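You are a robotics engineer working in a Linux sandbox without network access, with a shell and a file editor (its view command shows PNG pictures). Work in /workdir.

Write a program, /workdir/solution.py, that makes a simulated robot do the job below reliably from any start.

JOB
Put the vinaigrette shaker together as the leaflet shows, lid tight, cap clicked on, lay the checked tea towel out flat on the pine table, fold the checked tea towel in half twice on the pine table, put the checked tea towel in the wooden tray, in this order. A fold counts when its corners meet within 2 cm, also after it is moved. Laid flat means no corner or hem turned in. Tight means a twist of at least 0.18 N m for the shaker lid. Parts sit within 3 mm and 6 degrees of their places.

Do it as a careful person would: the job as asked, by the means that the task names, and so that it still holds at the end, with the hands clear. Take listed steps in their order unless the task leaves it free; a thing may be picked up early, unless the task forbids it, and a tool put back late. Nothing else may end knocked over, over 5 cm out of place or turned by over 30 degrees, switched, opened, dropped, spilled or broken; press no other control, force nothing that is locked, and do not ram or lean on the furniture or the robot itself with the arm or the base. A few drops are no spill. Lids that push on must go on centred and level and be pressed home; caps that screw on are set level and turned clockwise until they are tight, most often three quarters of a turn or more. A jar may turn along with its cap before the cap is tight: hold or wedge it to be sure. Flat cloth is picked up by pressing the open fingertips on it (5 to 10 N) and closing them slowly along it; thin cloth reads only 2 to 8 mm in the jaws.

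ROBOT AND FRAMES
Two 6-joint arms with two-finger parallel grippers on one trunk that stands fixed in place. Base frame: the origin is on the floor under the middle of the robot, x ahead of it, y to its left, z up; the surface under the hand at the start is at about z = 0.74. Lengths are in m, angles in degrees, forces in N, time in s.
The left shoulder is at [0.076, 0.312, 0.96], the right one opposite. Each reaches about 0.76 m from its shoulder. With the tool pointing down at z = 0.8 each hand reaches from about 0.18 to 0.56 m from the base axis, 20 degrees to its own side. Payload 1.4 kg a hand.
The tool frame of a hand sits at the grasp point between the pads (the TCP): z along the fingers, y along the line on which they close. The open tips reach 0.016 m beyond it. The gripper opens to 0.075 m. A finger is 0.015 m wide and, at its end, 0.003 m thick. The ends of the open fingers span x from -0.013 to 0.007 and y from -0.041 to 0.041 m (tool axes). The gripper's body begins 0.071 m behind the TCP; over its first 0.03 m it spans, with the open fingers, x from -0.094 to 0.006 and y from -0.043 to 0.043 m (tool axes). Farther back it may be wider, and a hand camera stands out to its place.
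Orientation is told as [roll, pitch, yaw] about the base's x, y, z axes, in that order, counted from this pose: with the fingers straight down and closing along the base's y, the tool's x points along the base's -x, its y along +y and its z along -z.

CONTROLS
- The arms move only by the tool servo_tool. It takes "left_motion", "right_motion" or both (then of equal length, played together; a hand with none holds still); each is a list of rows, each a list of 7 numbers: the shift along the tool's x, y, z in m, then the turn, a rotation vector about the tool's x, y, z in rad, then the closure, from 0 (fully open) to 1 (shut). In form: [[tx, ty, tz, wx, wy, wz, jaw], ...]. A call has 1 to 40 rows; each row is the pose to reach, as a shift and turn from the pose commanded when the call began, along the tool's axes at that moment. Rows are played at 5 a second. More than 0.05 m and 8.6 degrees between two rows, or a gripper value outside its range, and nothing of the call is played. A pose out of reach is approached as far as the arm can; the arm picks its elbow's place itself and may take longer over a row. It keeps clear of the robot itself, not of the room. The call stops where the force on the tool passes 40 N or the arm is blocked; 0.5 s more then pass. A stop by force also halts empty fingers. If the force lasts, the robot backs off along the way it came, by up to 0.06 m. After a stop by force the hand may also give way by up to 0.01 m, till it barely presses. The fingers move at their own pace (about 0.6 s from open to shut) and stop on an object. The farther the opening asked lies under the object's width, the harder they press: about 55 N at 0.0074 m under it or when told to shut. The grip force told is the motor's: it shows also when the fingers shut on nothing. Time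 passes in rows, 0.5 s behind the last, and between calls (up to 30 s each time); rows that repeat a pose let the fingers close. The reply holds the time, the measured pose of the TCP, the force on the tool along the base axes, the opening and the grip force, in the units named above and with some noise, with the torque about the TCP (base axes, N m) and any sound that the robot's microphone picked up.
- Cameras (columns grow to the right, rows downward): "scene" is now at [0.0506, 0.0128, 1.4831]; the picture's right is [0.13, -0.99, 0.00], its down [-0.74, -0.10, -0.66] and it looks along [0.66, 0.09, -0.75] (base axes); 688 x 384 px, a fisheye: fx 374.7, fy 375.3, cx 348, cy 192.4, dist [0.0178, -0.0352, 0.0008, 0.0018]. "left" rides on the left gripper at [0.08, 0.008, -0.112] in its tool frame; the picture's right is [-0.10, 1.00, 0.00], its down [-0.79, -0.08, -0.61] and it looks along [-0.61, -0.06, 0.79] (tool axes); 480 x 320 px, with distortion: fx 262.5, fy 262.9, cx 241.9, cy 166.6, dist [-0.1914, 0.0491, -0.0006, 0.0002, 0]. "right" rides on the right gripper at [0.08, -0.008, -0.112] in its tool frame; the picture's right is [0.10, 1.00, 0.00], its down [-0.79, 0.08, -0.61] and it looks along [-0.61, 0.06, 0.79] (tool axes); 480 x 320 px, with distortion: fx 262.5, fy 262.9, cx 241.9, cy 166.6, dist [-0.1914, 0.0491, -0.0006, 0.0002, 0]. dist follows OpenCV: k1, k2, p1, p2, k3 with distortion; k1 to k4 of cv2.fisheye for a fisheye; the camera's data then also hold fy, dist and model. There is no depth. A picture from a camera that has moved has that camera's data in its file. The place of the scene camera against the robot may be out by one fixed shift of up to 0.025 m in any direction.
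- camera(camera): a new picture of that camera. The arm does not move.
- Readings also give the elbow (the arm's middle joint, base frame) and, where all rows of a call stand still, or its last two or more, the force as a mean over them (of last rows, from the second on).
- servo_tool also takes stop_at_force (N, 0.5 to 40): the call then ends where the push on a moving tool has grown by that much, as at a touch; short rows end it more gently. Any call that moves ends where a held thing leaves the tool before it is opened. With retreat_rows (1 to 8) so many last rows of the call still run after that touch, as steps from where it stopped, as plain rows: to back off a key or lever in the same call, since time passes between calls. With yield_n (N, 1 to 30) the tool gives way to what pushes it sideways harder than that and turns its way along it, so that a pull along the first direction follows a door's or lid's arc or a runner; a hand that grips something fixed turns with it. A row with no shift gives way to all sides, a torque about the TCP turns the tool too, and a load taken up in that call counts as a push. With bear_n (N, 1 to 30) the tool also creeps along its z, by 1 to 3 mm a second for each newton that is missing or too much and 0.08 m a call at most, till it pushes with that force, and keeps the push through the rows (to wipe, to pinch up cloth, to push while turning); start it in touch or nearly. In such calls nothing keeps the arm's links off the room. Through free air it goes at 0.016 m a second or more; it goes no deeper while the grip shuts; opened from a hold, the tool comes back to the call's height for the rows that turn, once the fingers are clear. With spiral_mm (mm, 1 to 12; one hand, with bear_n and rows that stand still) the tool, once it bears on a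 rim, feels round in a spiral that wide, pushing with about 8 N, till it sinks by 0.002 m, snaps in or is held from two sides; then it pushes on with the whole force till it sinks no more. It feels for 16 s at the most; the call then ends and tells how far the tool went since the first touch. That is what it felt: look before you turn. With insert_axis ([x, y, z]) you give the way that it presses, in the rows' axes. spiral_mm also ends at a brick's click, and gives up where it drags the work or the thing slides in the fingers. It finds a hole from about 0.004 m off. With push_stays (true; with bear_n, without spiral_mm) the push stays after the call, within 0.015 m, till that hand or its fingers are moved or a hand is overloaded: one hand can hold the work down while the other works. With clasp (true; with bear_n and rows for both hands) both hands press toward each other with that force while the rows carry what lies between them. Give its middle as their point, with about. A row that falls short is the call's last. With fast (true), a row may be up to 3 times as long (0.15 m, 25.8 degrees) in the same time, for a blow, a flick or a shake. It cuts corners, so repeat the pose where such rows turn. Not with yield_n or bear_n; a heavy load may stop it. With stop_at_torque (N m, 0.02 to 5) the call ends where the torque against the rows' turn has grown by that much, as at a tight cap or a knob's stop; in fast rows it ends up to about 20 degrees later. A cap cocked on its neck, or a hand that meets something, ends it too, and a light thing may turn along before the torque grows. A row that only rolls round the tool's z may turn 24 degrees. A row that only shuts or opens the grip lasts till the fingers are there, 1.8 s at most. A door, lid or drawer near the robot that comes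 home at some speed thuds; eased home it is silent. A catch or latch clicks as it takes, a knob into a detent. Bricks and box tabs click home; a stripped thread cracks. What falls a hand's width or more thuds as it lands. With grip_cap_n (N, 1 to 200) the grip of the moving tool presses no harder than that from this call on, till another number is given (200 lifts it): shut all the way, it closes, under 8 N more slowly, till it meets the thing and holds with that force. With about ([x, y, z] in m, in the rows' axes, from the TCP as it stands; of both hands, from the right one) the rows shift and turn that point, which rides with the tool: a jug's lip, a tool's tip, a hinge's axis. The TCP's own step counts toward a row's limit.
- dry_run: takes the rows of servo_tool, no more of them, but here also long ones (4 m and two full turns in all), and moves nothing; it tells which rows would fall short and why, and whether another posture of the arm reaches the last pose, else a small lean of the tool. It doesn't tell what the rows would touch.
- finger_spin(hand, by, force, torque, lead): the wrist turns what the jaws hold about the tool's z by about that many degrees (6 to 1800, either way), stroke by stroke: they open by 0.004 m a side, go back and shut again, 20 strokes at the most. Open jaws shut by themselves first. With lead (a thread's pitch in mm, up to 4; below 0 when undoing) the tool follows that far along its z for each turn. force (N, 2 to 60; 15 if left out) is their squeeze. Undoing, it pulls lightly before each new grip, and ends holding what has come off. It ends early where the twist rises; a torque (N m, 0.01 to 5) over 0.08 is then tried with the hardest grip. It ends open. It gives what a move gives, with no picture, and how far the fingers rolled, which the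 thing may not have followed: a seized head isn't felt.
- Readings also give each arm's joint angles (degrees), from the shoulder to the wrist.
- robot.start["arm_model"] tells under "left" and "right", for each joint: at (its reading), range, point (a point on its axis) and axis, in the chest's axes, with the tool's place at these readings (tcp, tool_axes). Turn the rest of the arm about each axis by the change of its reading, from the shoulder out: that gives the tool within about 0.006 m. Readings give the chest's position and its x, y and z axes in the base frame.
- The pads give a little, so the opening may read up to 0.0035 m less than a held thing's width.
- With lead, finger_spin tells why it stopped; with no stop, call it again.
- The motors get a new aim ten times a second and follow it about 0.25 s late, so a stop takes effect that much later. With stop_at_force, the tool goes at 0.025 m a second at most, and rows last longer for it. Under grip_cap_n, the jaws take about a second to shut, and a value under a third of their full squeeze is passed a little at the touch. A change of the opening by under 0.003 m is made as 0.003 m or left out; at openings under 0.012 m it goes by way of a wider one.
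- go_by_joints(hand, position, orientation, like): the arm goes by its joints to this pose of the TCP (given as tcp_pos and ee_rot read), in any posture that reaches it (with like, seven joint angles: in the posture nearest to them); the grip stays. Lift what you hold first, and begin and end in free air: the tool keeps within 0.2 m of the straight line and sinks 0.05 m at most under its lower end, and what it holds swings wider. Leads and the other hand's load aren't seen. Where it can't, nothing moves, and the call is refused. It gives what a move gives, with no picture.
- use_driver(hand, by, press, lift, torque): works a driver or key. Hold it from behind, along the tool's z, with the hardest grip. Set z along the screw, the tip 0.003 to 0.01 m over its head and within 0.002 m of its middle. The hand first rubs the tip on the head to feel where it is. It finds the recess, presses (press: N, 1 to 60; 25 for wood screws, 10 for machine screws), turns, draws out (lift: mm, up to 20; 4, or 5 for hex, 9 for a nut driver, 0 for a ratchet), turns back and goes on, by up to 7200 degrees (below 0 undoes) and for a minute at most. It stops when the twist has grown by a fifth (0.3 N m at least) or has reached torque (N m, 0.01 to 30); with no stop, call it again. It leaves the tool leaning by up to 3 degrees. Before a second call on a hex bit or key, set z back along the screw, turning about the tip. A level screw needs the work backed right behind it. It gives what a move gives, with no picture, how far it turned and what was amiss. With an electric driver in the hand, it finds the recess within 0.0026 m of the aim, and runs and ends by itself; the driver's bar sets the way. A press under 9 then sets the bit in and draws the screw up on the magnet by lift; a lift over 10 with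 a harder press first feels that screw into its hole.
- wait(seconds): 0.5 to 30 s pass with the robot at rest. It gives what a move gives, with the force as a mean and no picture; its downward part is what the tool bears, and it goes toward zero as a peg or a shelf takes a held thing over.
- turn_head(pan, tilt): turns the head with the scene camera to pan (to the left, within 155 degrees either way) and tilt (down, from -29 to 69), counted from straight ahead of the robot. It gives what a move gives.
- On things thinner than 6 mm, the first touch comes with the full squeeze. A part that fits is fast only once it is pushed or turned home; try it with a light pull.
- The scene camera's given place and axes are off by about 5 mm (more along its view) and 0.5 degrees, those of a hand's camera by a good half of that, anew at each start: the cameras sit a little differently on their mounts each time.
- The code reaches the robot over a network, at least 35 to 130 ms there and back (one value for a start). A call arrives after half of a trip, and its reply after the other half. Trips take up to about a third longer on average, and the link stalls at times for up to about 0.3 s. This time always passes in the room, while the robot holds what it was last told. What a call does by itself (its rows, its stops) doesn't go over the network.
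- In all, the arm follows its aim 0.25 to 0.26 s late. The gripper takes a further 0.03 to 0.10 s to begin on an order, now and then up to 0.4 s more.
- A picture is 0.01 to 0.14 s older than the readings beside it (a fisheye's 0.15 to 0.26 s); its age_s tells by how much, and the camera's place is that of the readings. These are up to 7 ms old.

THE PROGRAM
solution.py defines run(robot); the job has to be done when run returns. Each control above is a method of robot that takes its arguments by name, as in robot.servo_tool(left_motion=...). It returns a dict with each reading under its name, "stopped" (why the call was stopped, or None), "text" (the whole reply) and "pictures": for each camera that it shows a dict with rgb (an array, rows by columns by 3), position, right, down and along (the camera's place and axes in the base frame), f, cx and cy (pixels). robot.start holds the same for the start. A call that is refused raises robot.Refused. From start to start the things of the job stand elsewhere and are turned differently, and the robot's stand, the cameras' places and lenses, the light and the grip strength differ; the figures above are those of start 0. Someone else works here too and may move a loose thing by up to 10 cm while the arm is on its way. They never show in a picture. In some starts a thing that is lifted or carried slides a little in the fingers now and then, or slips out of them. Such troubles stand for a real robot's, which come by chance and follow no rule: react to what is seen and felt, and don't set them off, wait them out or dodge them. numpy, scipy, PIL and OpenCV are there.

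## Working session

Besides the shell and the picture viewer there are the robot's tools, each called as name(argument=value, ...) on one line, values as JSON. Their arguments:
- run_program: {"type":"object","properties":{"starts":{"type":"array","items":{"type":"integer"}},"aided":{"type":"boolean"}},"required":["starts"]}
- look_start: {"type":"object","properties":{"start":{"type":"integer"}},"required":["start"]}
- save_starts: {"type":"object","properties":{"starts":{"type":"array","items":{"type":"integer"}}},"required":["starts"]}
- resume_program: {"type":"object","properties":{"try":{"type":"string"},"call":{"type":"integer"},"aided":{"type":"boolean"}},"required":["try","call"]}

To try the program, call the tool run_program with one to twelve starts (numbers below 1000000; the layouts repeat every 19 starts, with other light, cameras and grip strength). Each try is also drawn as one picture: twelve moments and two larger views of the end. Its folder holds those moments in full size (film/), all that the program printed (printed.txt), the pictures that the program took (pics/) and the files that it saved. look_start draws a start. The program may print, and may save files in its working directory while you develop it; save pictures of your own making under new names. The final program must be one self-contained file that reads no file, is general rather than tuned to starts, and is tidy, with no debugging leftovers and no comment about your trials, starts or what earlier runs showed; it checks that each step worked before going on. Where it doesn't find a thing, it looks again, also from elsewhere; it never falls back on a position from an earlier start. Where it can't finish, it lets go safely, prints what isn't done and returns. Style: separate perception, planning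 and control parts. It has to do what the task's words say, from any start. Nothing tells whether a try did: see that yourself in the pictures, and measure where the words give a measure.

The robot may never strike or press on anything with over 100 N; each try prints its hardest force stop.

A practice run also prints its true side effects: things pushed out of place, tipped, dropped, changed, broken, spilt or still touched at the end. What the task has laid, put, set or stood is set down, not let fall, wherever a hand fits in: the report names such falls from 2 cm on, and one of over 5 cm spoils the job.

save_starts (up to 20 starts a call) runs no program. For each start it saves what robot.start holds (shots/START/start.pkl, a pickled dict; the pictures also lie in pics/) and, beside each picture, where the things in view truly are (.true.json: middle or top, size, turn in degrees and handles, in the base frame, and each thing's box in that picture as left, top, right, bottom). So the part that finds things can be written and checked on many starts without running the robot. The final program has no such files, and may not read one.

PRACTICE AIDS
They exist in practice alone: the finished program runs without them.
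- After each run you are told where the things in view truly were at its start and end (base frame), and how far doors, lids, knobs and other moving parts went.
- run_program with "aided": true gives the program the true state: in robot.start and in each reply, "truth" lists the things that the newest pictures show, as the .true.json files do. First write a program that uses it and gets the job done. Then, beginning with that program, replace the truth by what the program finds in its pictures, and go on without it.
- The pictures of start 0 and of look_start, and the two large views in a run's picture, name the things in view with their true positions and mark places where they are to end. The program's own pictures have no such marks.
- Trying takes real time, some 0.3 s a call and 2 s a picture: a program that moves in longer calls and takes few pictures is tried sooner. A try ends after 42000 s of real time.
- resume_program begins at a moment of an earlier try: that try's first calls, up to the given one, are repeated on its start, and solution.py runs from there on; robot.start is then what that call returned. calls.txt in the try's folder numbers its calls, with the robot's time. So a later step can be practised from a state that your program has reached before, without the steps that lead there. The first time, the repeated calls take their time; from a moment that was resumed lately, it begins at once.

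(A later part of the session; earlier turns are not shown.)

```bash
cd /workdir/dev; cat a16.py; echo ------; grep -l '"corners"\|corners' *.py | head -20; echo; cat k7.py | head -60; sed -n 1,88p src/23_layout.py; ls ../runs/145_start307 ../runs/145_start307/pics | tail -22
```

```text
from env import *
import glob,time
real=sol_dev.sheen; out=[]; t0=time.time(); N=0
for d in sys.argv[1:]:
    L=load_log(d); ks=sorted((L['states'][k][0],k) for k in L['states'] if k.startswith('laid')); lay=unplain(pickle.loads(L['states'][ks[0][1]][1]))[2][0]
    for v in L['views']:
        if v.call<ks[0][0] or (v.fisheye and v.call%2): continue
        if v.fisheye: g=CLOTH
        else:
            w=v.pose.R[:,2]; p=v.pose.p+w*(TABLE-v.pose.p[2])/min(w[2],-0.3); g=patch(p)
        hit=[]
        def spy_(*a): m=real(*a); hit.append(m); return m
        sol_dev.sheen=spy_; b=lay.towel(v,g); N+=1
        if not hit or not hit[0].any(): continue
        sol_dev.sheen=lambda p,l,g:np.zeros(p.shape,bool); a=lay.towel(v,g)
        area=(a^b).sum()*g.cell**2*1e6
        if area>20:
            im=np.dstack([v.from_above(v.rgb[...,k].astype(np.float32),g,TABLE) for k in range(3)]); im=np.ascontiguousarray(np.clip(im*220/np.percentile(im,99),0,255).astype(np.uint8))
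            for m,c in ((a,(0,0,255)),(b,(0,255,0))): cv2.drawContours(im,cv2.findContours(m.astype(np.uint8),0,1)[0],-1,c,1)
            im=cv2.resize(np.ascontiguousarray(im[::-1,::-1]),(300,300)); cv2.putText(im,f'{d[-3:]}:{v.call} {area:.0f}',(4,20),0,0.6,(255,255,0),2); out.append((area,im))
print(N,len(out),time.time()-t0,sorted(round(a) for a,_ in out))
show([im for a,im in sorted(out,key=lambda o:-o[0])[:20]],5,1.0)
------
a13.py
a14.py
a15.py
a3.py
a6.py
b1.py
base1.py
base2.py
c3.py
c4.py
c5.py
d2.py
d4.py
dbg.py
e.py
e9.py
fk.py
g13.py
g6.py
k1.py

from env import *
ims=[]
for r,n in (('141_start231',560),('141_start234',672),('141_start243',724),('141_start247',590),('141_start239',650),('140_start238',664)):
    L=load_log(r); v=[v for v in L['views'] if v.call==n][0]; s=[k for k in L['states'] if k.startswith('turned')][0]
    lay=unplain(pickle.loads(L['states'][s][1]))[2][0]; cl=Cloth(v,lay); im=cv2.resize(v.rgb,None,fx=3,fy=3,interpolation=cv2.INTER_CUBIC)
    P=lambda p:((v.project(p)+0.5)*3).astype(np.int32)
    cv2.polylines(im,[P(np.insert(cl.contour,2,CLOTH_LEVEL,axis=1))],True,(0,0,255),1)
    t=lay.tray; cv2.polylines(im,[P(np.array([t.at(a*t.size[0]/2,b*t.size[1]/2) for a,b in((1,1),(1,-1),(-1,-1),(-1,1))]))],True,(0,255,0),1)
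    m=P(t.at(0,0)[None])[0]; im=np.pad(im,((300,300),(300,300),(0,0))); ims.append(im[m[1]:m[1]+600,m[0]:m[0]+600]); print(r,t,v.truth['wooden tray']['centre'],v.truth['checked tea towel']['corners'],v.truth['checked tea towel']['top_z'])
show(ims,3,0.9)


def largest_piece(mask, weight=None):
    labels, count = ndimage.label(mask)
    if not count:
        return mask
    return labels == 1 + np.argmax(ndimage.sum(mask if weight is None else weight, labels, range(1, count + 1)))


def convex_hull(mask):
    hull = np.zeros(mask.shape, np.uint8)
    if mask.any():
        cv2.fillConvexPoly(hull, cv2.convexHull(cv2.findNonZero(mask.astype(np.uint8))), 1)
    return hull > 0


def sheen(paleness, light, blur):
    """Where the pine mirrors a lamp: bright patches, wider than an edge's blur, that are pale but less so than the towel at 1."""
    return grown(grown((paleness > 0.3) & (paleness < 0.82) & (light > 1), -blur), blur)


def towel_mask(view, grid, white_ground, board=None, z=TABLE + 0.002):
    """The cells that the towel covers.

    Over `white_ground` only its red tells it from the rest; over the cells of the `board`, its warmer white too.
    """
    colours, reach = Colours(view), round(0.016 / grid.cell)
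    lit = view.from_above((colours.brightness > 0.2).astype(np.float32), grid, z) > 0.9
    cloth, red, blue, light = (view.from_above(cue, grid, z) for cue in (colours.cloth, colours.red, colours.blue, colours.brightness))
    checks = lit & (cloth > 0.55) & (red > 0.075)
    if checks.any():
        lit &= ~sheen(cloth / np.percentile(cloth[checks], 80), light, reach if view.fisheye else reach // 4)
        checks &= lit & (cloth > 0.55 * np.median(cloth[checks])) & (light > 0.4 * np.median(light[checks]))
    body = grown(grown(checks, reach), -reach)
    body = largest_piece(grown(grown(body, -1), 1))
    if board is not None and (board & lit & ~grown(body, reach)).sum() > 50 and body.any():
        levels = np.median(blue[board & lit & ~grown(body, reach)]), np.percentile(blue[body], 90)
        white_ground = white_ground & ~(board & (blue < np.mean(levels)) & (levels[0] > levels[1] + 0.07))
    least = max(0.55, 0.6 * np.median(cloth[body])) if body.any() else 0.55
    mask = body | lit & (cloth > least) & (red > -0.06) & grown(body, 2 * reach) & ~white_ground
    return ndimage.binary_fill_holes(largest_piece(grown(grown(mask, -2), 2) | body, body))


class Layout:
    """What stays put on the table, as maps on the WORKTOP grid."""

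    def __init__(self, view, board, tray):
        colours, points = Colours(view), WORKTOP.points(TABLE)
        cloth = view.from_above(colours.cloth, WORKTOP)
        lit = view.from_above(colours.brightness, WORKTOP) > 0.35
        pine = grown(grown(lit & (cloth < 0.45), -3), 3)
        rows = pine[(points[:, 0, 0] > 0.2) & (points[:, 0, 0] < 0.6)].mean(0) > 0.15
        self.table = convex_hull(np.tile(rows, (len(points), 1)))
        on_board = board.distance(points) < 0.008
        towel = towel_mask(view, WORKTOP, on_board | (points[..., 0] > 0.6))
        paper = grown(grown(lit & (cloth > 0.7) & self.table & (points[..., 0] > 0.56) & ~grown(towel, 1), -9), 9)
        self.leaflet = convex_hull(largest_piece(paper)) if paper.sum() > 300 else points[..., 0] > 0.62
        self.leaflet = convex_hull(self.leaflet | np.roll(self.leaflet, 2, 0) & (points[..., 0] > 0.6))
        self.heap = towel_mask(view, WORKTOP, np.ones(WORKTOP.shape, bool))
        self.bare = self.table & ~self.leaflet & (tray.distance(points) > 0)
        self.bare[[0, -1]] = self.bare[:, [0, -1]] = False
        self.arrange(board, tray)

    def arrange(self, board, tray):
        self.board, self.tray, points = board, tray, WORKTOP.points(TABLE)
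        self.heights = np.maximum.reduce([
            BOARD_HEIGHT * (board.distance(points) < 0),
            TRAY_HEIGHT * (abs(tray.distance(points) + 0.003) < 0.008),
            np.minimum(3.2 * WORKTOP.cell * ndimage.distance_transform_edt(self.leaflet) + 0.03, 0.27) * self.leaflet])

    def follow_tray(self, view):
        """Takes note of the tray's new place if it has been moved."""
        tray = find_tray(view)
        trace("tray?", tray and (mm(tray.centre - self.tray.centre), round(tray.yaw - self.tray.yaw)))  #DBG
        if tray and (norm(tray.centre - self.tray.centre) > 0.03 or abs(tray.yaw - self.tray.yaw) > 8):
            self.arrange(self.board, tray)

    @staticmethod
    def at(points, image):
        """The values of a WORKTOP map under these points."""
        cells = np.moveaxis(WORKTOP.cells(points), -1, 0)
        return ndimage.map_coordinates(image.astype(np.float32), cells, order=0, mode="nearest")

    def towel(self, view, grid):
        points = grid.points(0)
        edge = self.board.distance(points)
        white = (edge < 0.005) | (self.at(points, grown(self.leaflet, 1) | ~self.table) > 0)
        return towel_mask(view, grid, white, edge < -0.004)
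887_scene.json
887_scene.png
911_scene.json
911_scene.png
921_scene.json
921_scene.png
923_left.json
923_left.png
924_right.json
924_right.png
941_scene.json
941_scene.png
950_scene.json
950_scene.png
973_scene.json
973_scene.png
987_scene.json
987_scene.png
989_left.json
989_left.png
990_right.json
990_right.png
```

View /workdir/view/a.png

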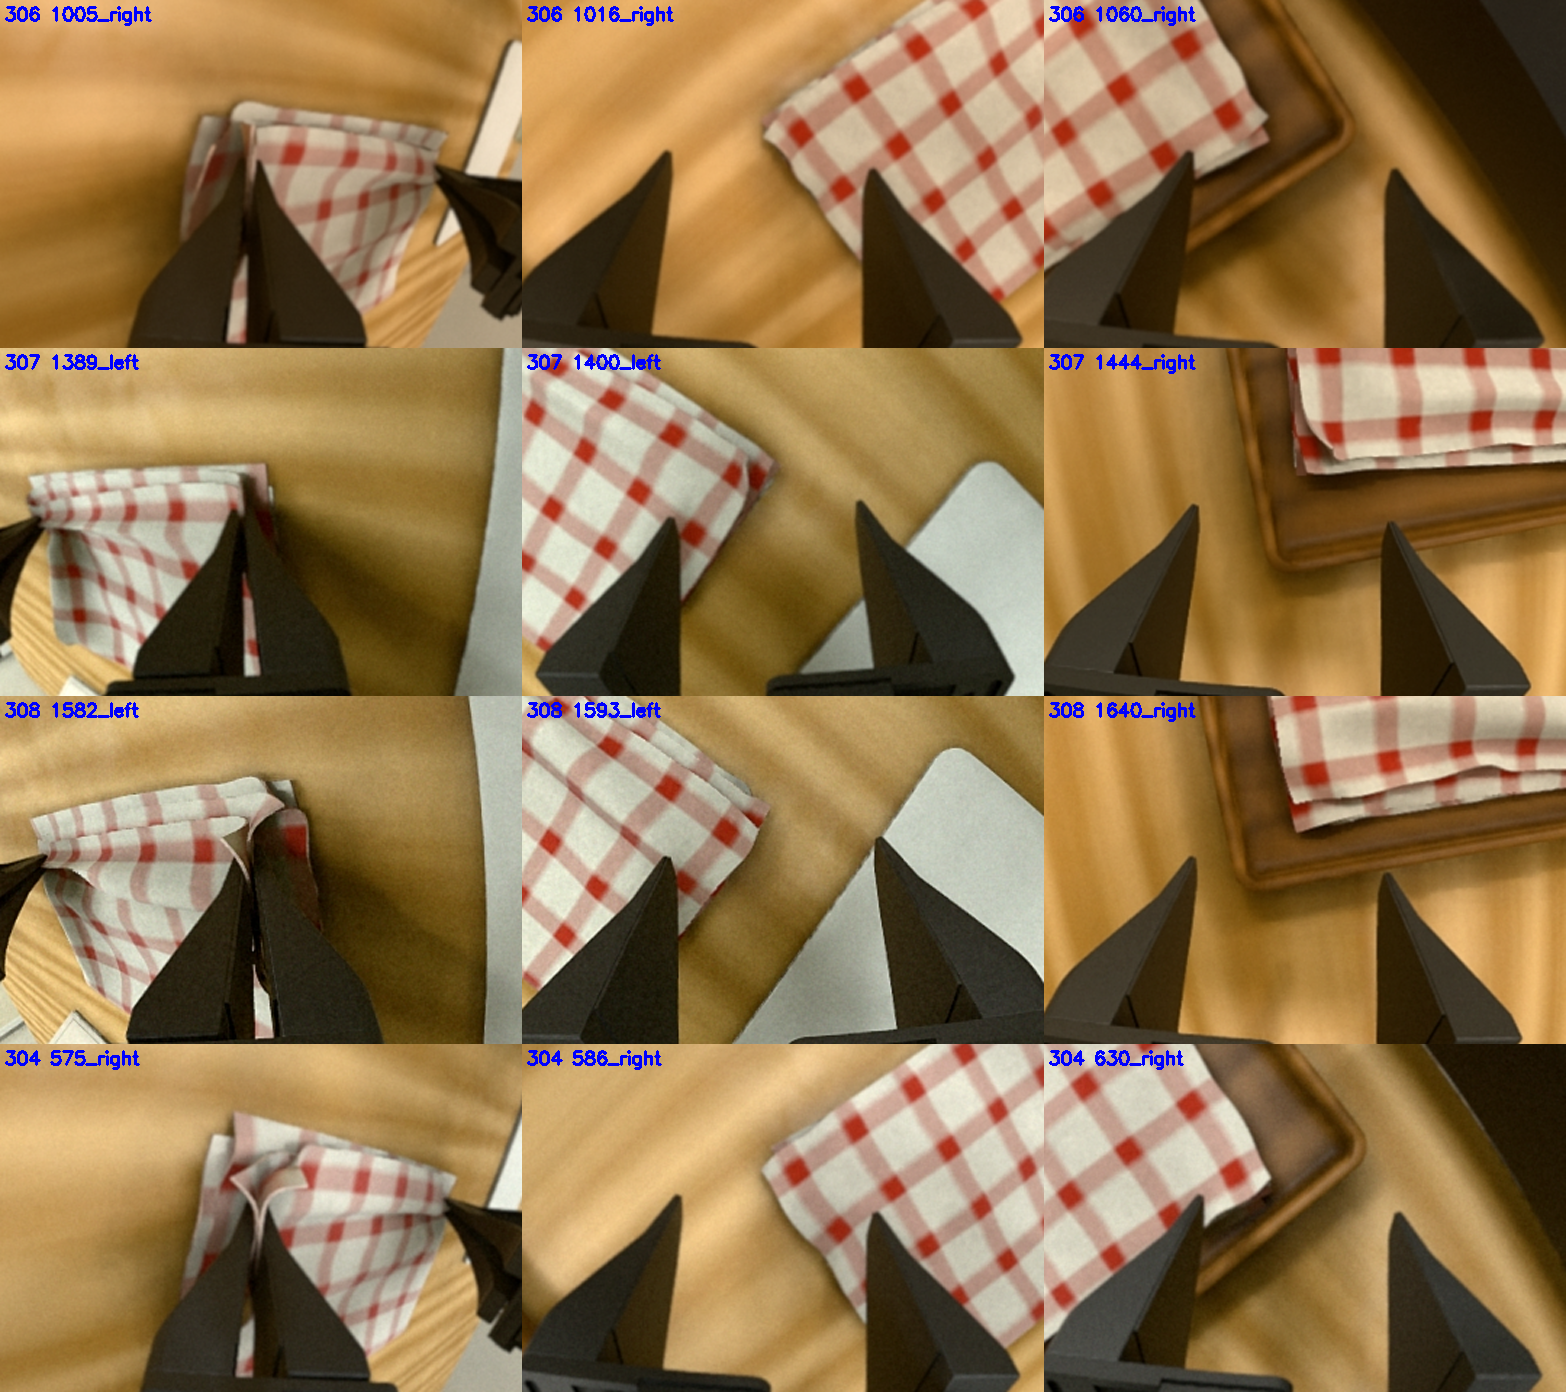

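```bash
cd /workdir/dev; cat env.py; echo -----; grep -l "'corners'" *.py; echo ----; cat a14.py; echo -----; cat a15.py; echo ----; cat ../runs/145_start307/pics/1400_left.json; sed -n 1,80p src/20_view.py; sed -n 122,140p src/40_control.py; ls -d ../runs/13[5-9]_* ../runs/14*_* | cut -d/ -f3 | cut -d_ -f1 | uniq -c
```

```text
import sys; sys.path.insert(0,'/workdir/dev')
import build, mont, glob, json
open('/tmp/sol_dev.py','w').write(build.source(True)); sys.path.insert(0,'/tmp')
from sol_dev import *
import sol_dev
def show(ims,cols=2,scale=1.0,out='/workdir/view/a.png'): mont.mont([np.ascontiguousarray(i) for i in ims],out,cols,scale)
-----
a15.py
g13.py
k2.py
k3.py
k4.py
k6.py
k7.py
w6.py
xg.py
----
from env import *
import re,pickle
sol_dev.trace=lambda *a,**k:None
rows=[]
for d in sorted(f for p in sys.argv[1:] for f in glob.glob(f'/workdir/runs/{p}_*')):
    if not glob.glob(d+'/trace.txt'): continue
    r=d.split('/')[-1]; lines=[l.split() for l in open(d+'/trace.txt')]
    if not any(len(w)>2 and w[1]=='flat' for w in lines): continue
    L=load_log(r); cur=None
    for w in lines:
        if len(w)<3: continue
        if w[1]=='flat':
            n=int(w[0][1:-1]); v=[v for v in L['views'] if v.fisheye and v.call<=n][-1]
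            c=np.array(v.truth['checked tea towel']['own_corners']); k=np.argmax(c@(1,-1,0))
            try:
                layout=unplain(pickle.loads(L['states'][f'laid{n}'][1]))[2][0]; s=Sheet(Cloth(v,layout),0)
                ph=f'{np.round(s.phase*1000)} {np.round((s.phase+s.size)%CHECK*1000)} mid {np.round(wrap(s.middle,CHECK)*1000,1)}'
            except Exception as e: ph=repr(e)[:20]
            cur=[k%2,k,r[:3]+'/'+r[-3:],ph]; rows.append(cur)
        if w[1]=='checked' and cur:
            if 'near' in w and len(cur)==4: cur.append(' '.join(w[w.index('near'):w.index('z')]))
            elif 'max' in w: cur.append('max '+w[-1])
for r in sorted(rows): print(*r)
-----
from env import *
import glob,re
for d in sorted(glob.glob('/workdir/runs/144_*')+glob.glob('/workdir/runs/141_*')):
    T=open(d+'/trace.txt').read(); m=re.findall(r'\[(\d+)\] in tray (\S+)',T)
    if not m: continue
    n=int(m[-1][0]); r=d.split('/')[-1]; L=load_log(r)
    v=[v for v in L['views'] if v.fisheye and v.call<=n][-1]
    k=[k for k in L['states'] if k.startswith('turned') and L['states'][k][0]<n][-1]; lay=unplain(pickle.loads(L['states'][k][1]))[2][0]
    t=v.truth.get('wooden tray'); c0=np.array(t['centre']); w=v.truth['checked tea towel']; S=Slab(c0[:2],t['yaw']+90,TRAY_SIZE)
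    c=Cloth(v,lay); s=Sheet(c,lay.tray.yaw-90)
    o=np.array([c.raised(vec(p,TABLE),TABLE+TRAY_HEIGHT) for p in c.contour]); dd=lay.tray.distance(o)
    o2=np.array([c.raised(s.corner(*e).tip,TABLE+TRAY_HEIGHT) for e in itertools.product((1,-1),repeat=2)])
    print(r,'under',re.findall(r'under (-?\d+) ',T),'shut',re.findall(r'shut (0\S+) ',T),'off',mm((np.array(w['centre'])-c0)[:2]@S.axes.T),'top',w['top_z'],'all',mm(dd.max()),'shown',mm(dd[c.shows(c.contour)].max()),'corners',mm(lay.tray.distance(o2).max()))
----
{"position": [0.3127, 0.111, 0.9449], "right": [-0.6299, 0.7696, -0.1049], "down": [0.7415, 0.636, 0.2137], "along": [0.2312, 0.0568, -0.9712], "f": 262.5, "cx": 241.9, "cy": 166.6, "fy": 262.9, "dist": [-0.1914, 0.0491, -0.0006, 0.0002, 0], "model": "radial", "age_s": 0.099}

# ======================================================================================
# Perception
# ======================================================================================

def camera_pose(picture):
    """The camera's pose as the robot reports it."""
    u, _, v = np.linalg.svd(np.array([picture["right"], picture["down"], picture["along"]], float).T)
    return Pose(vec(picture["position"]), u @ v)


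def corrected(pose, error):
    """A camera's pose after a shift (mm) and a turn about its own axes (degrees)."""
    return Pose(pose.p + error[:3] / 1000, pose.R @ rotation(error[3:]))


class View:
    """A picture with its camera. One from a hand also knows that hand's joints and pose."""

    def __init__(self, picture, pose, q=None, hand=None):
        self.rgb = np.asarray(picture["rgb"])
        self.pose, self.rated_pose, self.q, self.hand = pose, camera_pose(picture), q, hand
        self.focal = vec(picture["f"], picture["fy"])
        self.centre = vec(picture["cx"], picture["cy"])
        self.dist = vec(picture["dist"])
        self.fisheye = picture["model"] == "fisheye"
        trace_view(self)  #DBG

    def smooth(self, sigma=0.7):
        return cv2.GaussianBlur(self.rgb.astype(np.float32), (0, 0), sigma)

    def project(self, points, pose=None):
        """The pixels of points; those far outside the field of view land off the picture."""
        x, y, z = np.moveaxis((pose or self.pose).to_local(np.asarray(points, float)), -1, 0)
        k, off_axis = self.dist, np.hypot(x, y)
        if self.fisheye:
            angle = np.arctan2(off_axis, z)
            a2 = angle * angle
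            scale = angle * (1 + a2 * (k[0] + a2 * (k[1] + a2 * (k[2] + a2 * k[3])))) / np.maximum(off_axis, 1e-9)
            return np.stack([x * scale, y * scale], -1) * self.focal + self.centre
        depth = np.maximum(z, off_axis / 2 + 1e-6)
        x, y = x / depth, y / depth
        r2 = x * x + y * y
        scale = 1 + r2 * (k[0] + r2 * (k[1] + r2 * k[4]))
        return np.stack([x * scale + 2 * k[2] * x * y + k[3] * (r2 + 2 * x * x),
                         y * scale + 2 * k[3] * x * y + k[2] * (r2 + 2 * y * y)], -1) * self.focal + self.centre

    def rays(self, pixels):
        pixels = np.ascontiguousarray(pixels, float)
        matrix = np.array([[self.focal[0], 0, self.centre[0]], [0, self.focal[1], self.centre[1]], [0, 0, 1]])
        flat = pixels.reshape(-1, 1, 2)
        if self.fisheye:
            plane = cv2.fisheye.undistortPoints(flat, matrix, self.dist)
        else:
            plane = cv2.undistortPointsIter(flat, matrix, self.dist, None, None, (3, 30, 1e-8))
        rays = unit(np.c_[plane.reshape(-1, 2), np.ones(len(flat))]) @ self.pose.R.T
        return rays.reshape(pixels.shape[:-1] + (3,))

    def on_level(self, pixels, z):
        rays = self.rays(pixels)
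        return self.pose.p + rays * ((z - self.pose.p[2]) / np.minimum(rays[..., 2], -0.02))[..., None]

    def shows(self, pixels, border=2):
        height, width = self.rgb.shape[:2]
        return ((pixels >= border) & (pixels <= (width - 1 - border, height - 1 - border))).all(-1)

    def from_above(self, image, grid, z=TABLE):
        """An image of this view, resampled onto a level grid; zero where it shows nothing."""
        pixels = self.project(grid.points(z)).astype(np.float32)
        return cv2.remap(image, pixels[..., 0], pixels[..., 1], cv2.INTER_LINEAR)


@dataclass
class Grid:
    """A map of a part of the table: rows run along x, columns along y."""
    x: tuple
    y: tuple
    cell: float

    def look(self, arm=None):
        """A picture by this arm's camera, or by the scene camera."""
        name = arm.name if arm else "scene"
        picture = self.robot.camera(camera=name)["pictures"][name]
        if arm is None:
            return View(picture, corrected(camera_pose(picture), self.scene_error))
        arm.refine(camera_pose(picture).then(arm.rated_mount.inverse()))
        return View(picture, arm.pose.then(arm.mount), arm.q, arm.pose)

    def play(self, tracks, hold=2, free=True, **options):
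        """Plays tracks of equal length, {arm: [Step]}. Tells whether a stop asked for in `options` came."""
        for arm, steps in tracks.items():
            arm.trim *= math.exp(-abs(steps[-1].q - arm.goal).max() / 45)
        rows = self._refined({arm: self._rows(arm, steps + steps[-1:] * hold) for arm, steps in tracks.items()})
        count = len(next(iter(rows.values()))) - 1
        for first in range(0, count, 40):
            batch = {arm: track[first:first + 41] for arm, track in rows.items()}
            motions = {arm.name + "_motion": self._relative(arm, track) for arm, track in batch.items()}
            reply = self.call("servo_tool", **motions, **options)
     12 135
     12 136
     12 137
      1 138
     12 139
     12 140
     12 141
     12 144
     12 145
```

```bash
cd /workdir/dev; cat k4.py; echo ----; cat k6.py; echo ----; grep -n "def keep" -A8 dbg.py; grep -n "def load_log" -A22 dbg.py; nproc
```

```text
from env import *
D=unplain(pickle.load(open('/tmp/folds.pkl','rb')))
def tc(d): return np.array(d['view'].truth['checked tea towel']['own_corners'])[d['layers']]
ims=[]
for i,d in enumerate(D):
    if d['kind']=='corners':
        v=d['view']; c=tc(d); corner,yaw,phase,hidden=d['kept']['corners']
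        cl=Cloth(v,d['layout'],patch(corner)); A=rotation(UP*yaw)[:2,:2]
        S=3; g=np.stack(np.meshgrid(np.arange(330),np.arange(330)),-1)/S/1000-0.025
        P=np.concatenate([g@A.T+corner[:2],np.full((330,330,1),CLOTH_LEVEL)],-1)
        px=v.project(P).astype(np.float32); im=cv2.remap(v.rgb,px[...,0],px[...,1],cv2.INTER_CUBIC)
        to=lambda p:(((np.array(p)[...,:2]-corner[:2])@A+0.025)*1000*S).astype(np.int32)
        cv2.polylines(im,[to(cl.contour)],True,(0,0,255),1)
        sh=v.pose.p+(c-v.pose.p)*((CLOTH_LEVEL-v.pose.p[2])/(c[:,2]-v.pose.p[2]))[:,None]
        for k,p in enumerate(to(sh)): cv2.circle(im,tuple(p.tolist()),3,[(0,0,255),(0,200,200),(0,200,0),(0,0,0)][k],-1)
        for p in to(cl.checks): cv2.circle(im,tuple(p.tolist()),2,(255,255,0),-1)
        st=cl.step(corner,yaw); cv2.drawMarker(im,tuple(to(cl.own_corner(st.mean(0),yaw,phase)).tolist()),(255,0,255),0,10,2)
        cv2.putText(im,f"{d['run'][-3:]}:{d['n']} e{d['text'].split()[-1]} t{mm(norm((c[:,None]-c)[...,:2]).max())} {mm(phase)} {mm((v.pose.p-corner)[:2]@A)}",(2,14),0,0.45,(0,0,160),1)
        ims.append(im)
show(ims[:25],5)
----
from env import *
D=unplain(pickle.load(open('/tmp/folds.pkl','rb')))
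def tc(d): return np.array(d['view'].truth['checked tea towel']['own_corners'])[d['layers']]
for i,d in enumerate(D):
    if d['kind']=='corners':
        v=d['view']; c=tc(d); corner,yaw,phase,hidden=d['kept']['corners']
        cl=Cloth(v,d['layout'],patch(corner)); A=rotation(UP*yaw)[:2,:2]
        step=cl.step(corner,yaw,0.04); corners=np.array([*step,cl.own_corner(step,yaw,phase),*hidden])
        gaps = norm(corners[:, None] - corners[:3]) - 0.004 * (np.arange(len(corners)) > 2)[:, None]
        print(d['run'][-3:],d['n'],'old',d['text'].split()[-1],'new',mm(gaps.max()),'true',mm(norm((c[:,None]-c)[...,:2]).max()),mm(norm(c[:,None]-c).max()),'top err',mm((corners[2]-c[3])[:2]@A))
----
14:def keep(name, *a): LOG['data'].append((ncall(), name, a))
15-KNOWN = {h + x for h in ('left', 'right') for x in ['_tcp_pos', '_ee_rot', '_force', '_torque', '_opening', '_grip_force', '_joint angles', '_elbow', '_mean force', " joints allow a turn about the tool's z of"]} | {'time', 'chest position', 'chest axes', 'head pan, tilt'}
16-class Spy:
17-    def __init__(s, robot):
18-        s.robot = robot; s.start = robot.start; s.Refused = robot.Refused; s.note(robot.start); s.t0 = time.time()
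19-    def note(s, r):
20-        for t in r.get('truth') or []: TRUTH[t['name']] = t
21-    def __getattr__(s, name):
22-        def f(**a):
62:def load_log(name, views=True):
63-    import glob
64-    log = unplain(pickle.load(open(f'/workdir/runs/{name}/log.pkl', 'rb')))
65-    for f in sorted(glob.glob(f'/workdir/runs/{name}/views*.pkl')) * views: log['views'] += unplain(pickle.load(open(f, 'rb')))
66-    return log
67-
68-TNAMES = {'shaker': 'shaker lid', 'bottle with the strainer': 'strainer insert', 'bottle': 'vinaigrette shaker', 'strainer': 'strainer insert', 'lid': 'shaker lid', 'cap': 'spout cap'}
69-def verdict(part):
70-    t = TRUTH.get(TNAMES[part.kind.name])
71-    return '' if not t else f"err {(((part.at(0.122) if part.kind is SHAKER else part.at(0.119) if part.kind is OPEN_SHAKER else part.middle) - t['centre']) * 1000).round(1)} t{part.tilt:.0f}/{t['tilt']}"
72-def truths(*names):
73-    return ' '.join(f"{n}{TRUTH[TNAMES[n]]['centre']}t{TRUTH[TNAMES[n]]['tilt']}y{TRUTH[TNAMES[n]]['yaw']:.0f}" for n in names or list(TNAMES)[2:] if TNAMES[n] in TRUTH)
74-KINDS = {k.name: k for k in (BOTTLE, STRAINER, LID, CAP, SHAKER, OPEN_SHAKER)}
75-def towel_truth(corner=None):
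76-    t = TRUTH.get('checked tea towel')
77-    if not t: return ''
78-    c = np.array(t['own_corners'])
79-    if corner is None: return f"open {t['lies_open']} top {t['top_z']} " + ' '.join(str(x) for x in c)
80-    k = norm((c - corner.tip)[:, :2]).argmin()
81-    return f'c{k} err {((corner.tip - c[k]) * 1000).round(0)}'
82-def towel_held(arm):
83-    RIG[0].look(arm); t = TRUTH.get('checked tea towel')
84-    if not t: return ''
2
```

```bash
cd /workdir/dev; cat > q1.py <<'E'
from env import *
import glob,pickle,os,time
sol_dev.trace=lambda *a,**k:None
out=[]; t0=time.time()
for d in sorted(f for p in ('144','141','140','139','137','136','135') for f in glob.glob(f'/workdir/runs/{p}_*')):
    r=d.split('/')[-1]
    if not os.path.exists(d+'/log.pkl') or ' corners ' not in open(d+'/trace.txt').read(): continue
    try: L=load_log(r)
    except Exception as e: print(r,repr(e)[:60]); continue
    for n,name,a in L['data']:
        if name!='corners': continue
        try:
            v=[v for v in L['views'] if not v.fisheye and v.call<=n][-1]
            ks=sorted((L['states'][k][0],k) for k in L['states'] if k.startswith(('turned','held','Stower','SecondFold','laid')) and L['states'][k][0]<=n)
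            lay=unplain(pickle.loads(L['states'][ks[-1][1]][1]))[2][0]
            corner,yaw,fo,hidden=a
            if not isinstance(fo,Folding): fo=Folding(1,fo)
            out.append(dict(run=r,n=n,view=v,layout=lay,corner=corner,yaw=yaw,folding=fo,hidden=hidden))
        except Exception as e: print(r,n,repr(e)[:80])
pickle.dump(out,open('/tmp/q1.pkl','wb')); print(len(out),time.time()-t0)
E
timeout 200 python3 q1.py
```

```text
53 13.134071588516235
```

```bash
cd /workdir/dev; cat > q2.py <<'E'
from env import *
import glob,pickle,os
sol_dev.trace=lambda *a,**k:None; sol_dev.trace_view=lambda v:None
D=pickle.load(open('/tmp/q1.pkl','rb'))
class Bare:
    def towel(s,view,grid): return towel_mask(view,grid,np.zeros(grid.shape,bool))
for s in (304,306,307,308,309,311,312,316,317,319,321):
    fs=sorted(glob.glob(f'/workdir/runs/145_start{s}/pics/*.png'),key=lambda f:int(os.path.basename(f).split('_')[0]))
    for f in [f for f in fs if 'scene' not in f][-2:]:
        p=json.load(open(f[:-3]+'json')); p['rgb']=cv2.imread(f)[...,::-1].copy(); v=View(p,camera_pose(p))
        g=v.on_level(v.centre[None],TABLE)[0]; cl=Cloth(v,Bare(),patch(g))
        c=min(corners_of(cl.contour),key=lambda c:norm(c.tip-g-0.02*unit(at_height(-v.pose.R[:,1],0))))
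        D.append(dict(run=f'145_start{s}',n=int(os.path.basename(f).split('_')[0]),view=v,layout=Bare(),corner=c.tip,yaw=bearing(c.inward)-45,folding=None,hidden=()))
for d in D:
    v=d['view']; d['cloth']=Cloth(v,d['layout'],patch(d['corner'])); d['layout']=None
    t=getattr(v,'truth',{}).get('checked tea towel')
    d['c']=np.array(t['own_corners']) if t else None
pickle.dump(D,open('/tmp/q2.pkl','wb'))
ims=[]
for i,d in enumerate(D):
    v=d['view']; cl=d['cloth']; fo=d['folding'] or Folding(1,vec(0,0)); A=fo.axes(d['yaw'])[:2,:2]; corner=d['corner']
    S=2; g=np.stack(np.meshgrid(np.arange(170),np.arange(170)),-1)/S/1000-0.022
    P=np.concatenate([g@A.T+corner[:2],np.full((170,170,1),CLOTH_LEVEL)],-1)
    px=v.project(P).astype(np.float32); im=cv2.remap(v.rgb,px[...,0],px[...,1],cv2.INTER_CUBIC).astype(np.float32)
    im=np.ascontiguousarray(np.clip(im*235/np.percentile(im,99),0,255).astype(np.uint8)); c=d['c']
    cv2.putText(im,f"{i} {d['run'][-3:]} "+(f"{mm(norm((c[:,None]-c)[...,:2]).max())}/{mm(norm(c[:,None]-c).max())} z{mm(np.ptp(c[:,2]))}" if c is not None else ''),(2,12),0,0.42,(0,0,255),1)
    ims.append(im)
show(ims,10)
E
timeout 200 python3 q2.py
```

```text
(no output)
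```

View /workdir/view/a.png

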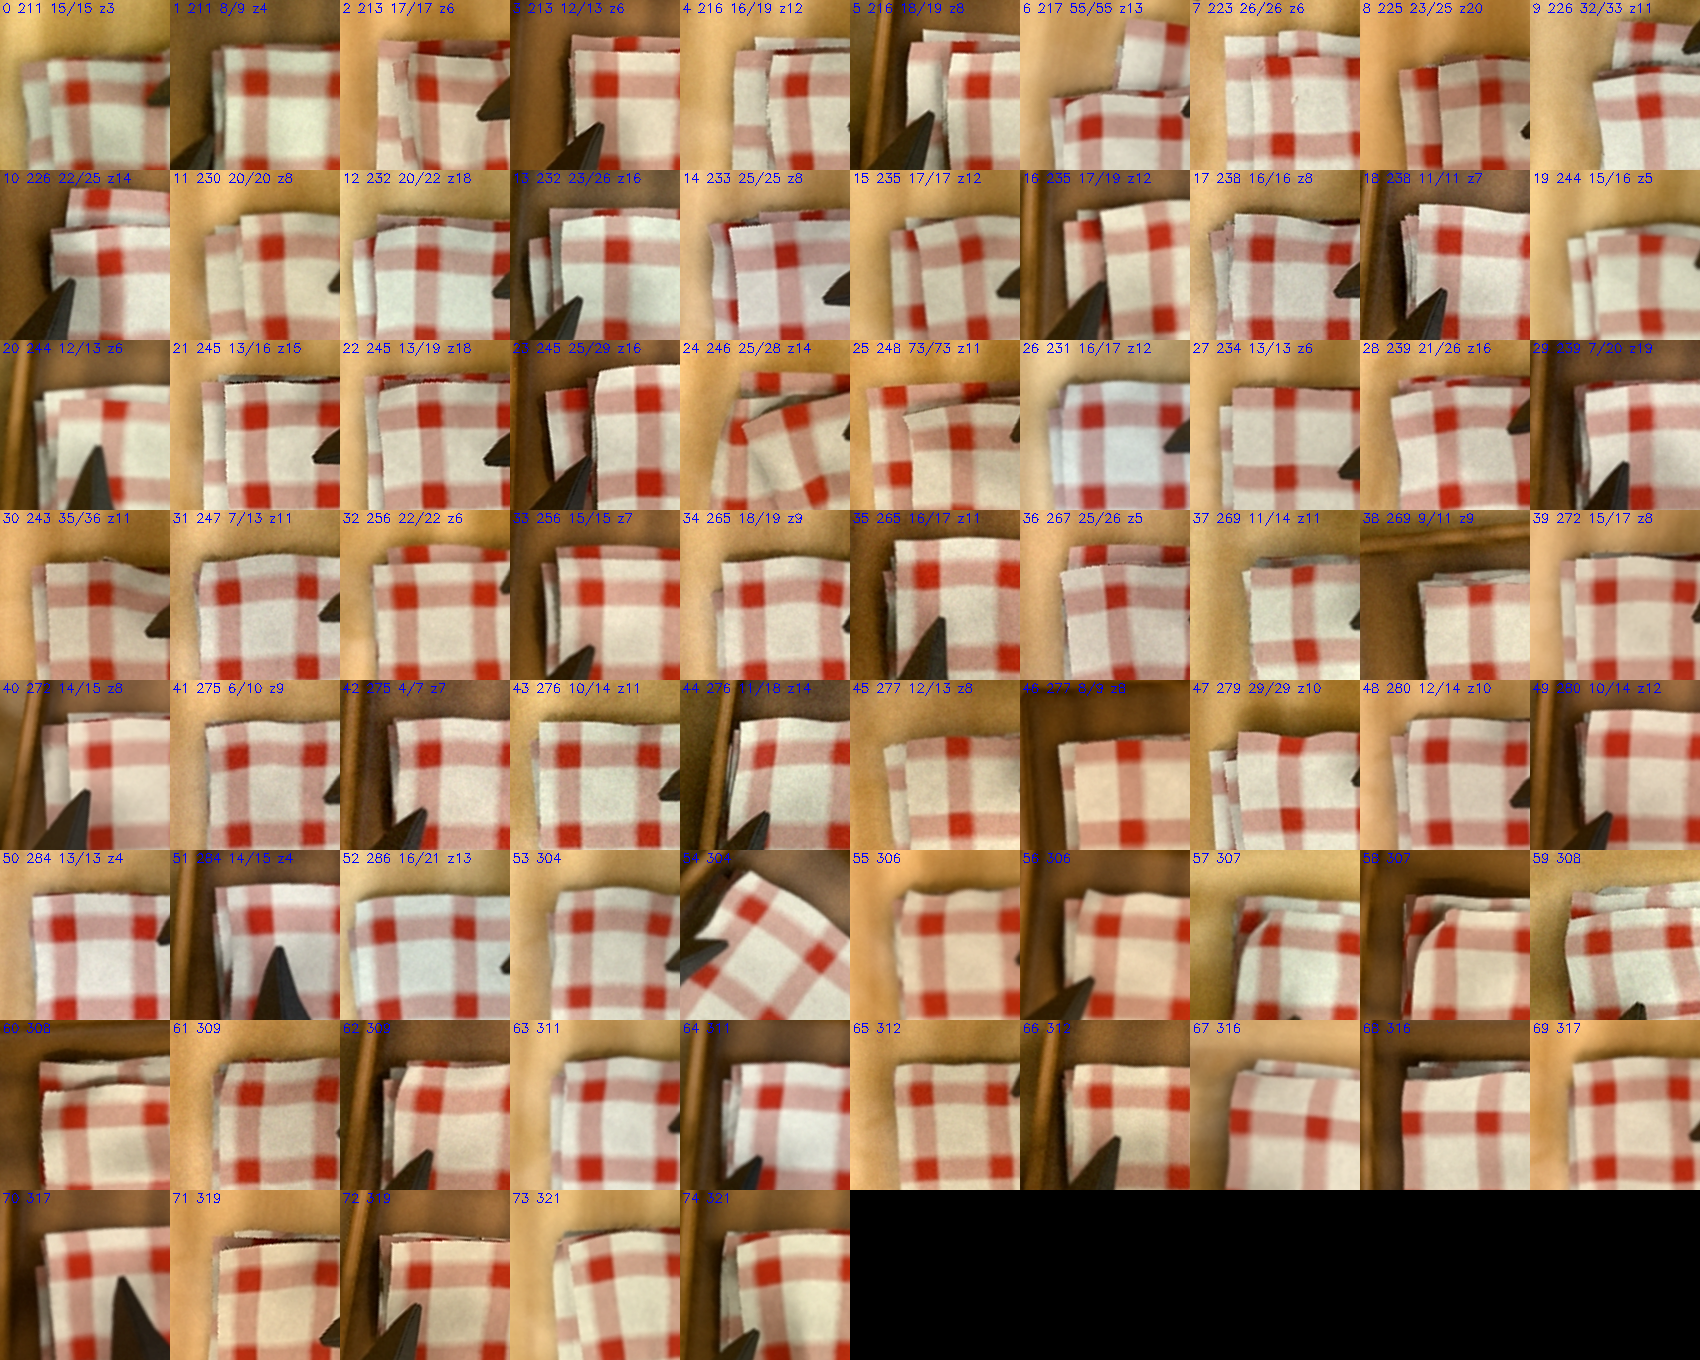

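```bash
cd /workdir/dev; cat > q3.py <<'E'
from env import *
import pickle
sol_dev.trace=lambda *a,**k:None
D=pickle.load(open('/tmp/q2.pkl','rb'))
for i,d in enumerate(D):
    if d['c'] is None: continue
    cl,fo,yaw,corner,c=d['cloth'],d['folding'],d['yaw'],d['corner'],d['c']
    try:
        step=cl.step(corner,yaw,fo.sense,0.04); cs=np.array([*step,cl.own_corner(step,yaw,fo),*d['hidden']])
    except Exception as e: print(i,repr(e)); continue
    gaps=norm(cs[:,None]-cs[:3])-0.004*(np.arange(len(cs))>2)[:,None]
    print(i,d['run'][:3],d['run'][-3:],'table' if len(d['hidden']) else 'tray ','est',mm(gaps.max()),'true',mm(norm((c[:,None]-c)[...,:2]).max()),mm(norm(c[:,None]-c).max()))
E
timeout 100 python3 q3.py; for s in 304 306 307 308 309 311 312 316 317 319 320 321; do echo "$s: $(grep -h 'corners lie\|^At\|may be\|Stopped' ../runs/145_start$s/printed.txt | sed 's/The four corners lie within/C/; s/ mm of one another.//; s/^At //; s/ s: \(....\).*/\1/' | tr '\n' ' ')"; done
```

```text
0 137 211 table est 12 true 15 15
1 137 211 tray  est 6 true 8 9
2 137 213 table est 27 true 17 17
3 137 213 tray  est 9 true 12 13
4 137 216 table est 15 true 16 19
5 137 216 tray  est 18 true 18 19
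6 137 217 table est 64 true 55 55
7 139 223 table est 16 true 26 26
8 139 225 table est 19 true 23 25
9 139 226 table est 39 true 32 33
10 139 226 tray  est 27 true 22 25
11 140 230 table est 21 true 20 20
12 140 232 table est 19 true 20 22
13 140 232 tray  est 21 true 23 26
14 140 233 table est 17 true 25 25
15 140 235 table est 22 true 17 17
16 140 235 tray  est 28 true 17 19
17 140 238 table est 16 true 16 16
18 140 238 tray  est 12 true 11 11
19 140 244 table est 16 true 15 16
20 140 244 tray  est 13 true 12 13
21 140 245 table est 13 true 13 16
22 140 245 table est 6 true 13 19
23 140 245 tray  est 39 true 25 29
24 140 246 table est 24 true 25 28
25 140 248 table est 42 true 73 73
26 141 231 table est 18 true 16 17
27 141 234 table est 14 true 13 13
28 141 239 table est 11 true 21 26
29 141 239 tray  est 6 true 7 20
30 141 243 table est 8 true 35 36
31 141 247 table est 10 true 7 13
32 141 256 table est 14 true 22 22
33 141 256 tray  est 12 true 15 15
34 141 265 table est 6 true 18 19
35 141 265 tray  est 3 true 16 17
36 141 267 table est 11 true 25 26
37 144 269 table est 10 true 11 14
38 144 269 tray  est 6 true 9 11
39 144 272 table est 8 true 15 17
40 144 272 tray  est 16 true 14 15
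41 144 275 table est 5 true 6 10
42 144 275 tray  est 7 true 4 7
43 144 276 table est 11 true 10 14
44 144 276 tray  est 16 true 11 18
45 144 277 table est 13 true 12 13
46 144 277 tray  est 9 true 8 9
47 144 279 table est 78 true 29 29
48 144 280 table est 14 true 12 14
49 144 280 tray  est 9 true 10 14
50 144 284 table est 13 true 13 13
51 144 284 tray  est 8 true 14 15
52 144 286 table est 18 true 16 21
304: 0put  503lay  951fold C 12 1164put  C 4 1271slid 
306: 0put  549lay  852fold 1093lay  2041fold C 9 2278put  C 13 2392slid 
307: 0put  548lay  857fold C 11 1075put  1176lay  2812fold C 5 3040put  C 7 3150slid 
308: 0put  580lay  2348fold 2605lay  3453fold C 17 It may be that the corners of the second fold do not meet. 3710put  C 16 3824slid 
309: 0put  620lay  916fold C 10 1145put  C 16 1256slid 
311: 0put  1225lay  1590fold C 13 1859put  C 13 1971slid 
312: 0put  570lay  830fold C 15 1082put  C 8 1190slid 
316: 0put  585lay  922fold C 14 1172put  C 11 1257slid 
317: 0put  505lay  1333fold C 4 1631put  C 3 1738slid 
319: 0put  502lay  812fold C 10 1031put  C 8 1115slid 
320: 0put  521lay  2717fold C 9 2999put  C 23 3097lay  Stopped, as the towel does not come to lie flat. Not done: lay the towel out flat; fold the towel twice; put the towel in the tray; slide the board back to its place. 
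321: 0put  1051lay  1329fold C 9 1558put  C 7 1644slid 
```

```bash
cd /workdir/dev; cat > e9.py <<'E'
from ed import *
sub('40_control.py','PATIENCE = 4300','PATIENCE = 9000')
E
python3 e9.py; python3 build.py final; python3 lint.py; diff solution_145.py ../solution.py; cd /tmp && python3 -c "
import importlib.util as u
s=u.spec_from_file_location('solution','/workdir/solution.py'); m=u.module_from_spec(s); import sys; sys.modules['solution']=m; s.loader.exec_module(m); print('imports', callable(m.run), m.Rig.PATIENCE)"; grep -nE "DBG|truth|open\(|pickle|trace\(|spy\(|imwrite|imread" /workdir/solution.py | head; grep -n "^import\|^from" /workdir/solution.py
```

```text
once ['CHAIN_APPROX_NONE', 'RETR_EXTERNAL', 'BORDER_CONSTANT', 'MORPH_TOPHAT', 'INTER_LINEAR', 'MORPH_ELLIPSE']
self once []
3885 lines; long 0
2287c2287
<     PATIENCE = 4300
---
>     PATIENCE = 9000
imports True 9000
8:import contextlib
9:import functools
10:import itertools
11:import math
12:import re
13:from dataclasses import dataclass, replace
15:import cv2
16:import numpy as np
17:from scipy import ndimage
18:from scipy.optimize import least_squares
19:from scipy.spatial import ConvexHull, cKDTree
20:from scipy.spatial.transform import Rotation
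```

```bash
cd /workdir/runs; for s in 304 306 307 308 309 311 312 316 317 319 320 321; do echo "== $s"; grep -v "^At \|corners lie" 145_start$s/printed.txt | sort | uniq -c | cut -c1-150; done
```

```text
== 304
      1 The job is done.
      1 The towel lies flat: its outline is within 6 mm of a rectangle.
== 306
      1 Setback: the towel's far end does not lie down flat.
      1 The job is done.
      2 The towel lies flat: its outline is within 9 mm of a rectangle.
== 307
      1 Setback: the folds have come apart on the way into the tray.
      1 Setback: the towel is not where it was.
      1 The job is done.
      1 The towel lies flat: its outline is within 12 mm of a rectangle.
      1 The towel lies flat: its outline is within 14 mm of a rectangle.
== 308
      1 It may be that the corners of the second fold do not meet.
      1 Setback: the towel's far end does not lie down flat.
      1 The job is done.
      1 The towel lies flat: its outline is within 12 mm of a rectangle.
      1 The towel lies flat: its outline is within 13 mm of a rectangle.
== 309
      1 Setback: stopped in row 7 (left hand): the held thing left the tool; the commanded pose is now the measured one.
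      1 The job is done.
      1 The towel lies flat: its outline is within 7 mm of a rectangle.
== 311
      1 Setback: stopped in row 12 (left hand): the held thing left the tool; the commanded pose is now the measured one.
      1 Setback: stopped in row 7 (left hand): the held thing left the tool; the commanded pose is now the measured one.
      1 Setback: the cap does not stay upright.
      1 The job is done.
      1 The towel lies flat: its outline is within 9 mm of a rectangle.
== 312
      1 The job is done.
      1 The towel lies flat: its outline is within 5 mm of a rectangle.
== 316
      1 The job is done.
      1 The towel lies flat: its outline is within 9 mm of a rectangle.
== 317
      1 The job is done.
      1 The towel lies flat: its outline is within 6 mm of a rectangle.
== 319
      1 The job is done.
      1 The towel lies flat: its outline is within 10 mm of a rectangle.
== 320
      1 Setback: the corners have parted on the way into the tray.
      1 Setback: the left hand has no hold on the towel.
      2 Setback: the right hand has no hold on the towel.
      1 Setback: the towel's lowest corner is out of reach.
      1 Stopped, as the towel does not come to lie flat. Not done: lay the towel out flat; fold the towel twice; put the towel in the tray; slide the 
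      1 The towel lies flat: its outline is within 12 mm of a rectangle.
== 321
      1 Setback: stopped in row 2 (left hand): the held thing left the tool; the commanded pose is now the measured one.
      1 Setback: stopped in row 21 (left hand): the held thing left the tool; the commanded pose is now the measured one.
      1 Setback: there is no way to take the bottle.
      1 The job is done.
      1 The towel lies flat: its outline is within 5 mm of a rectangle.
```

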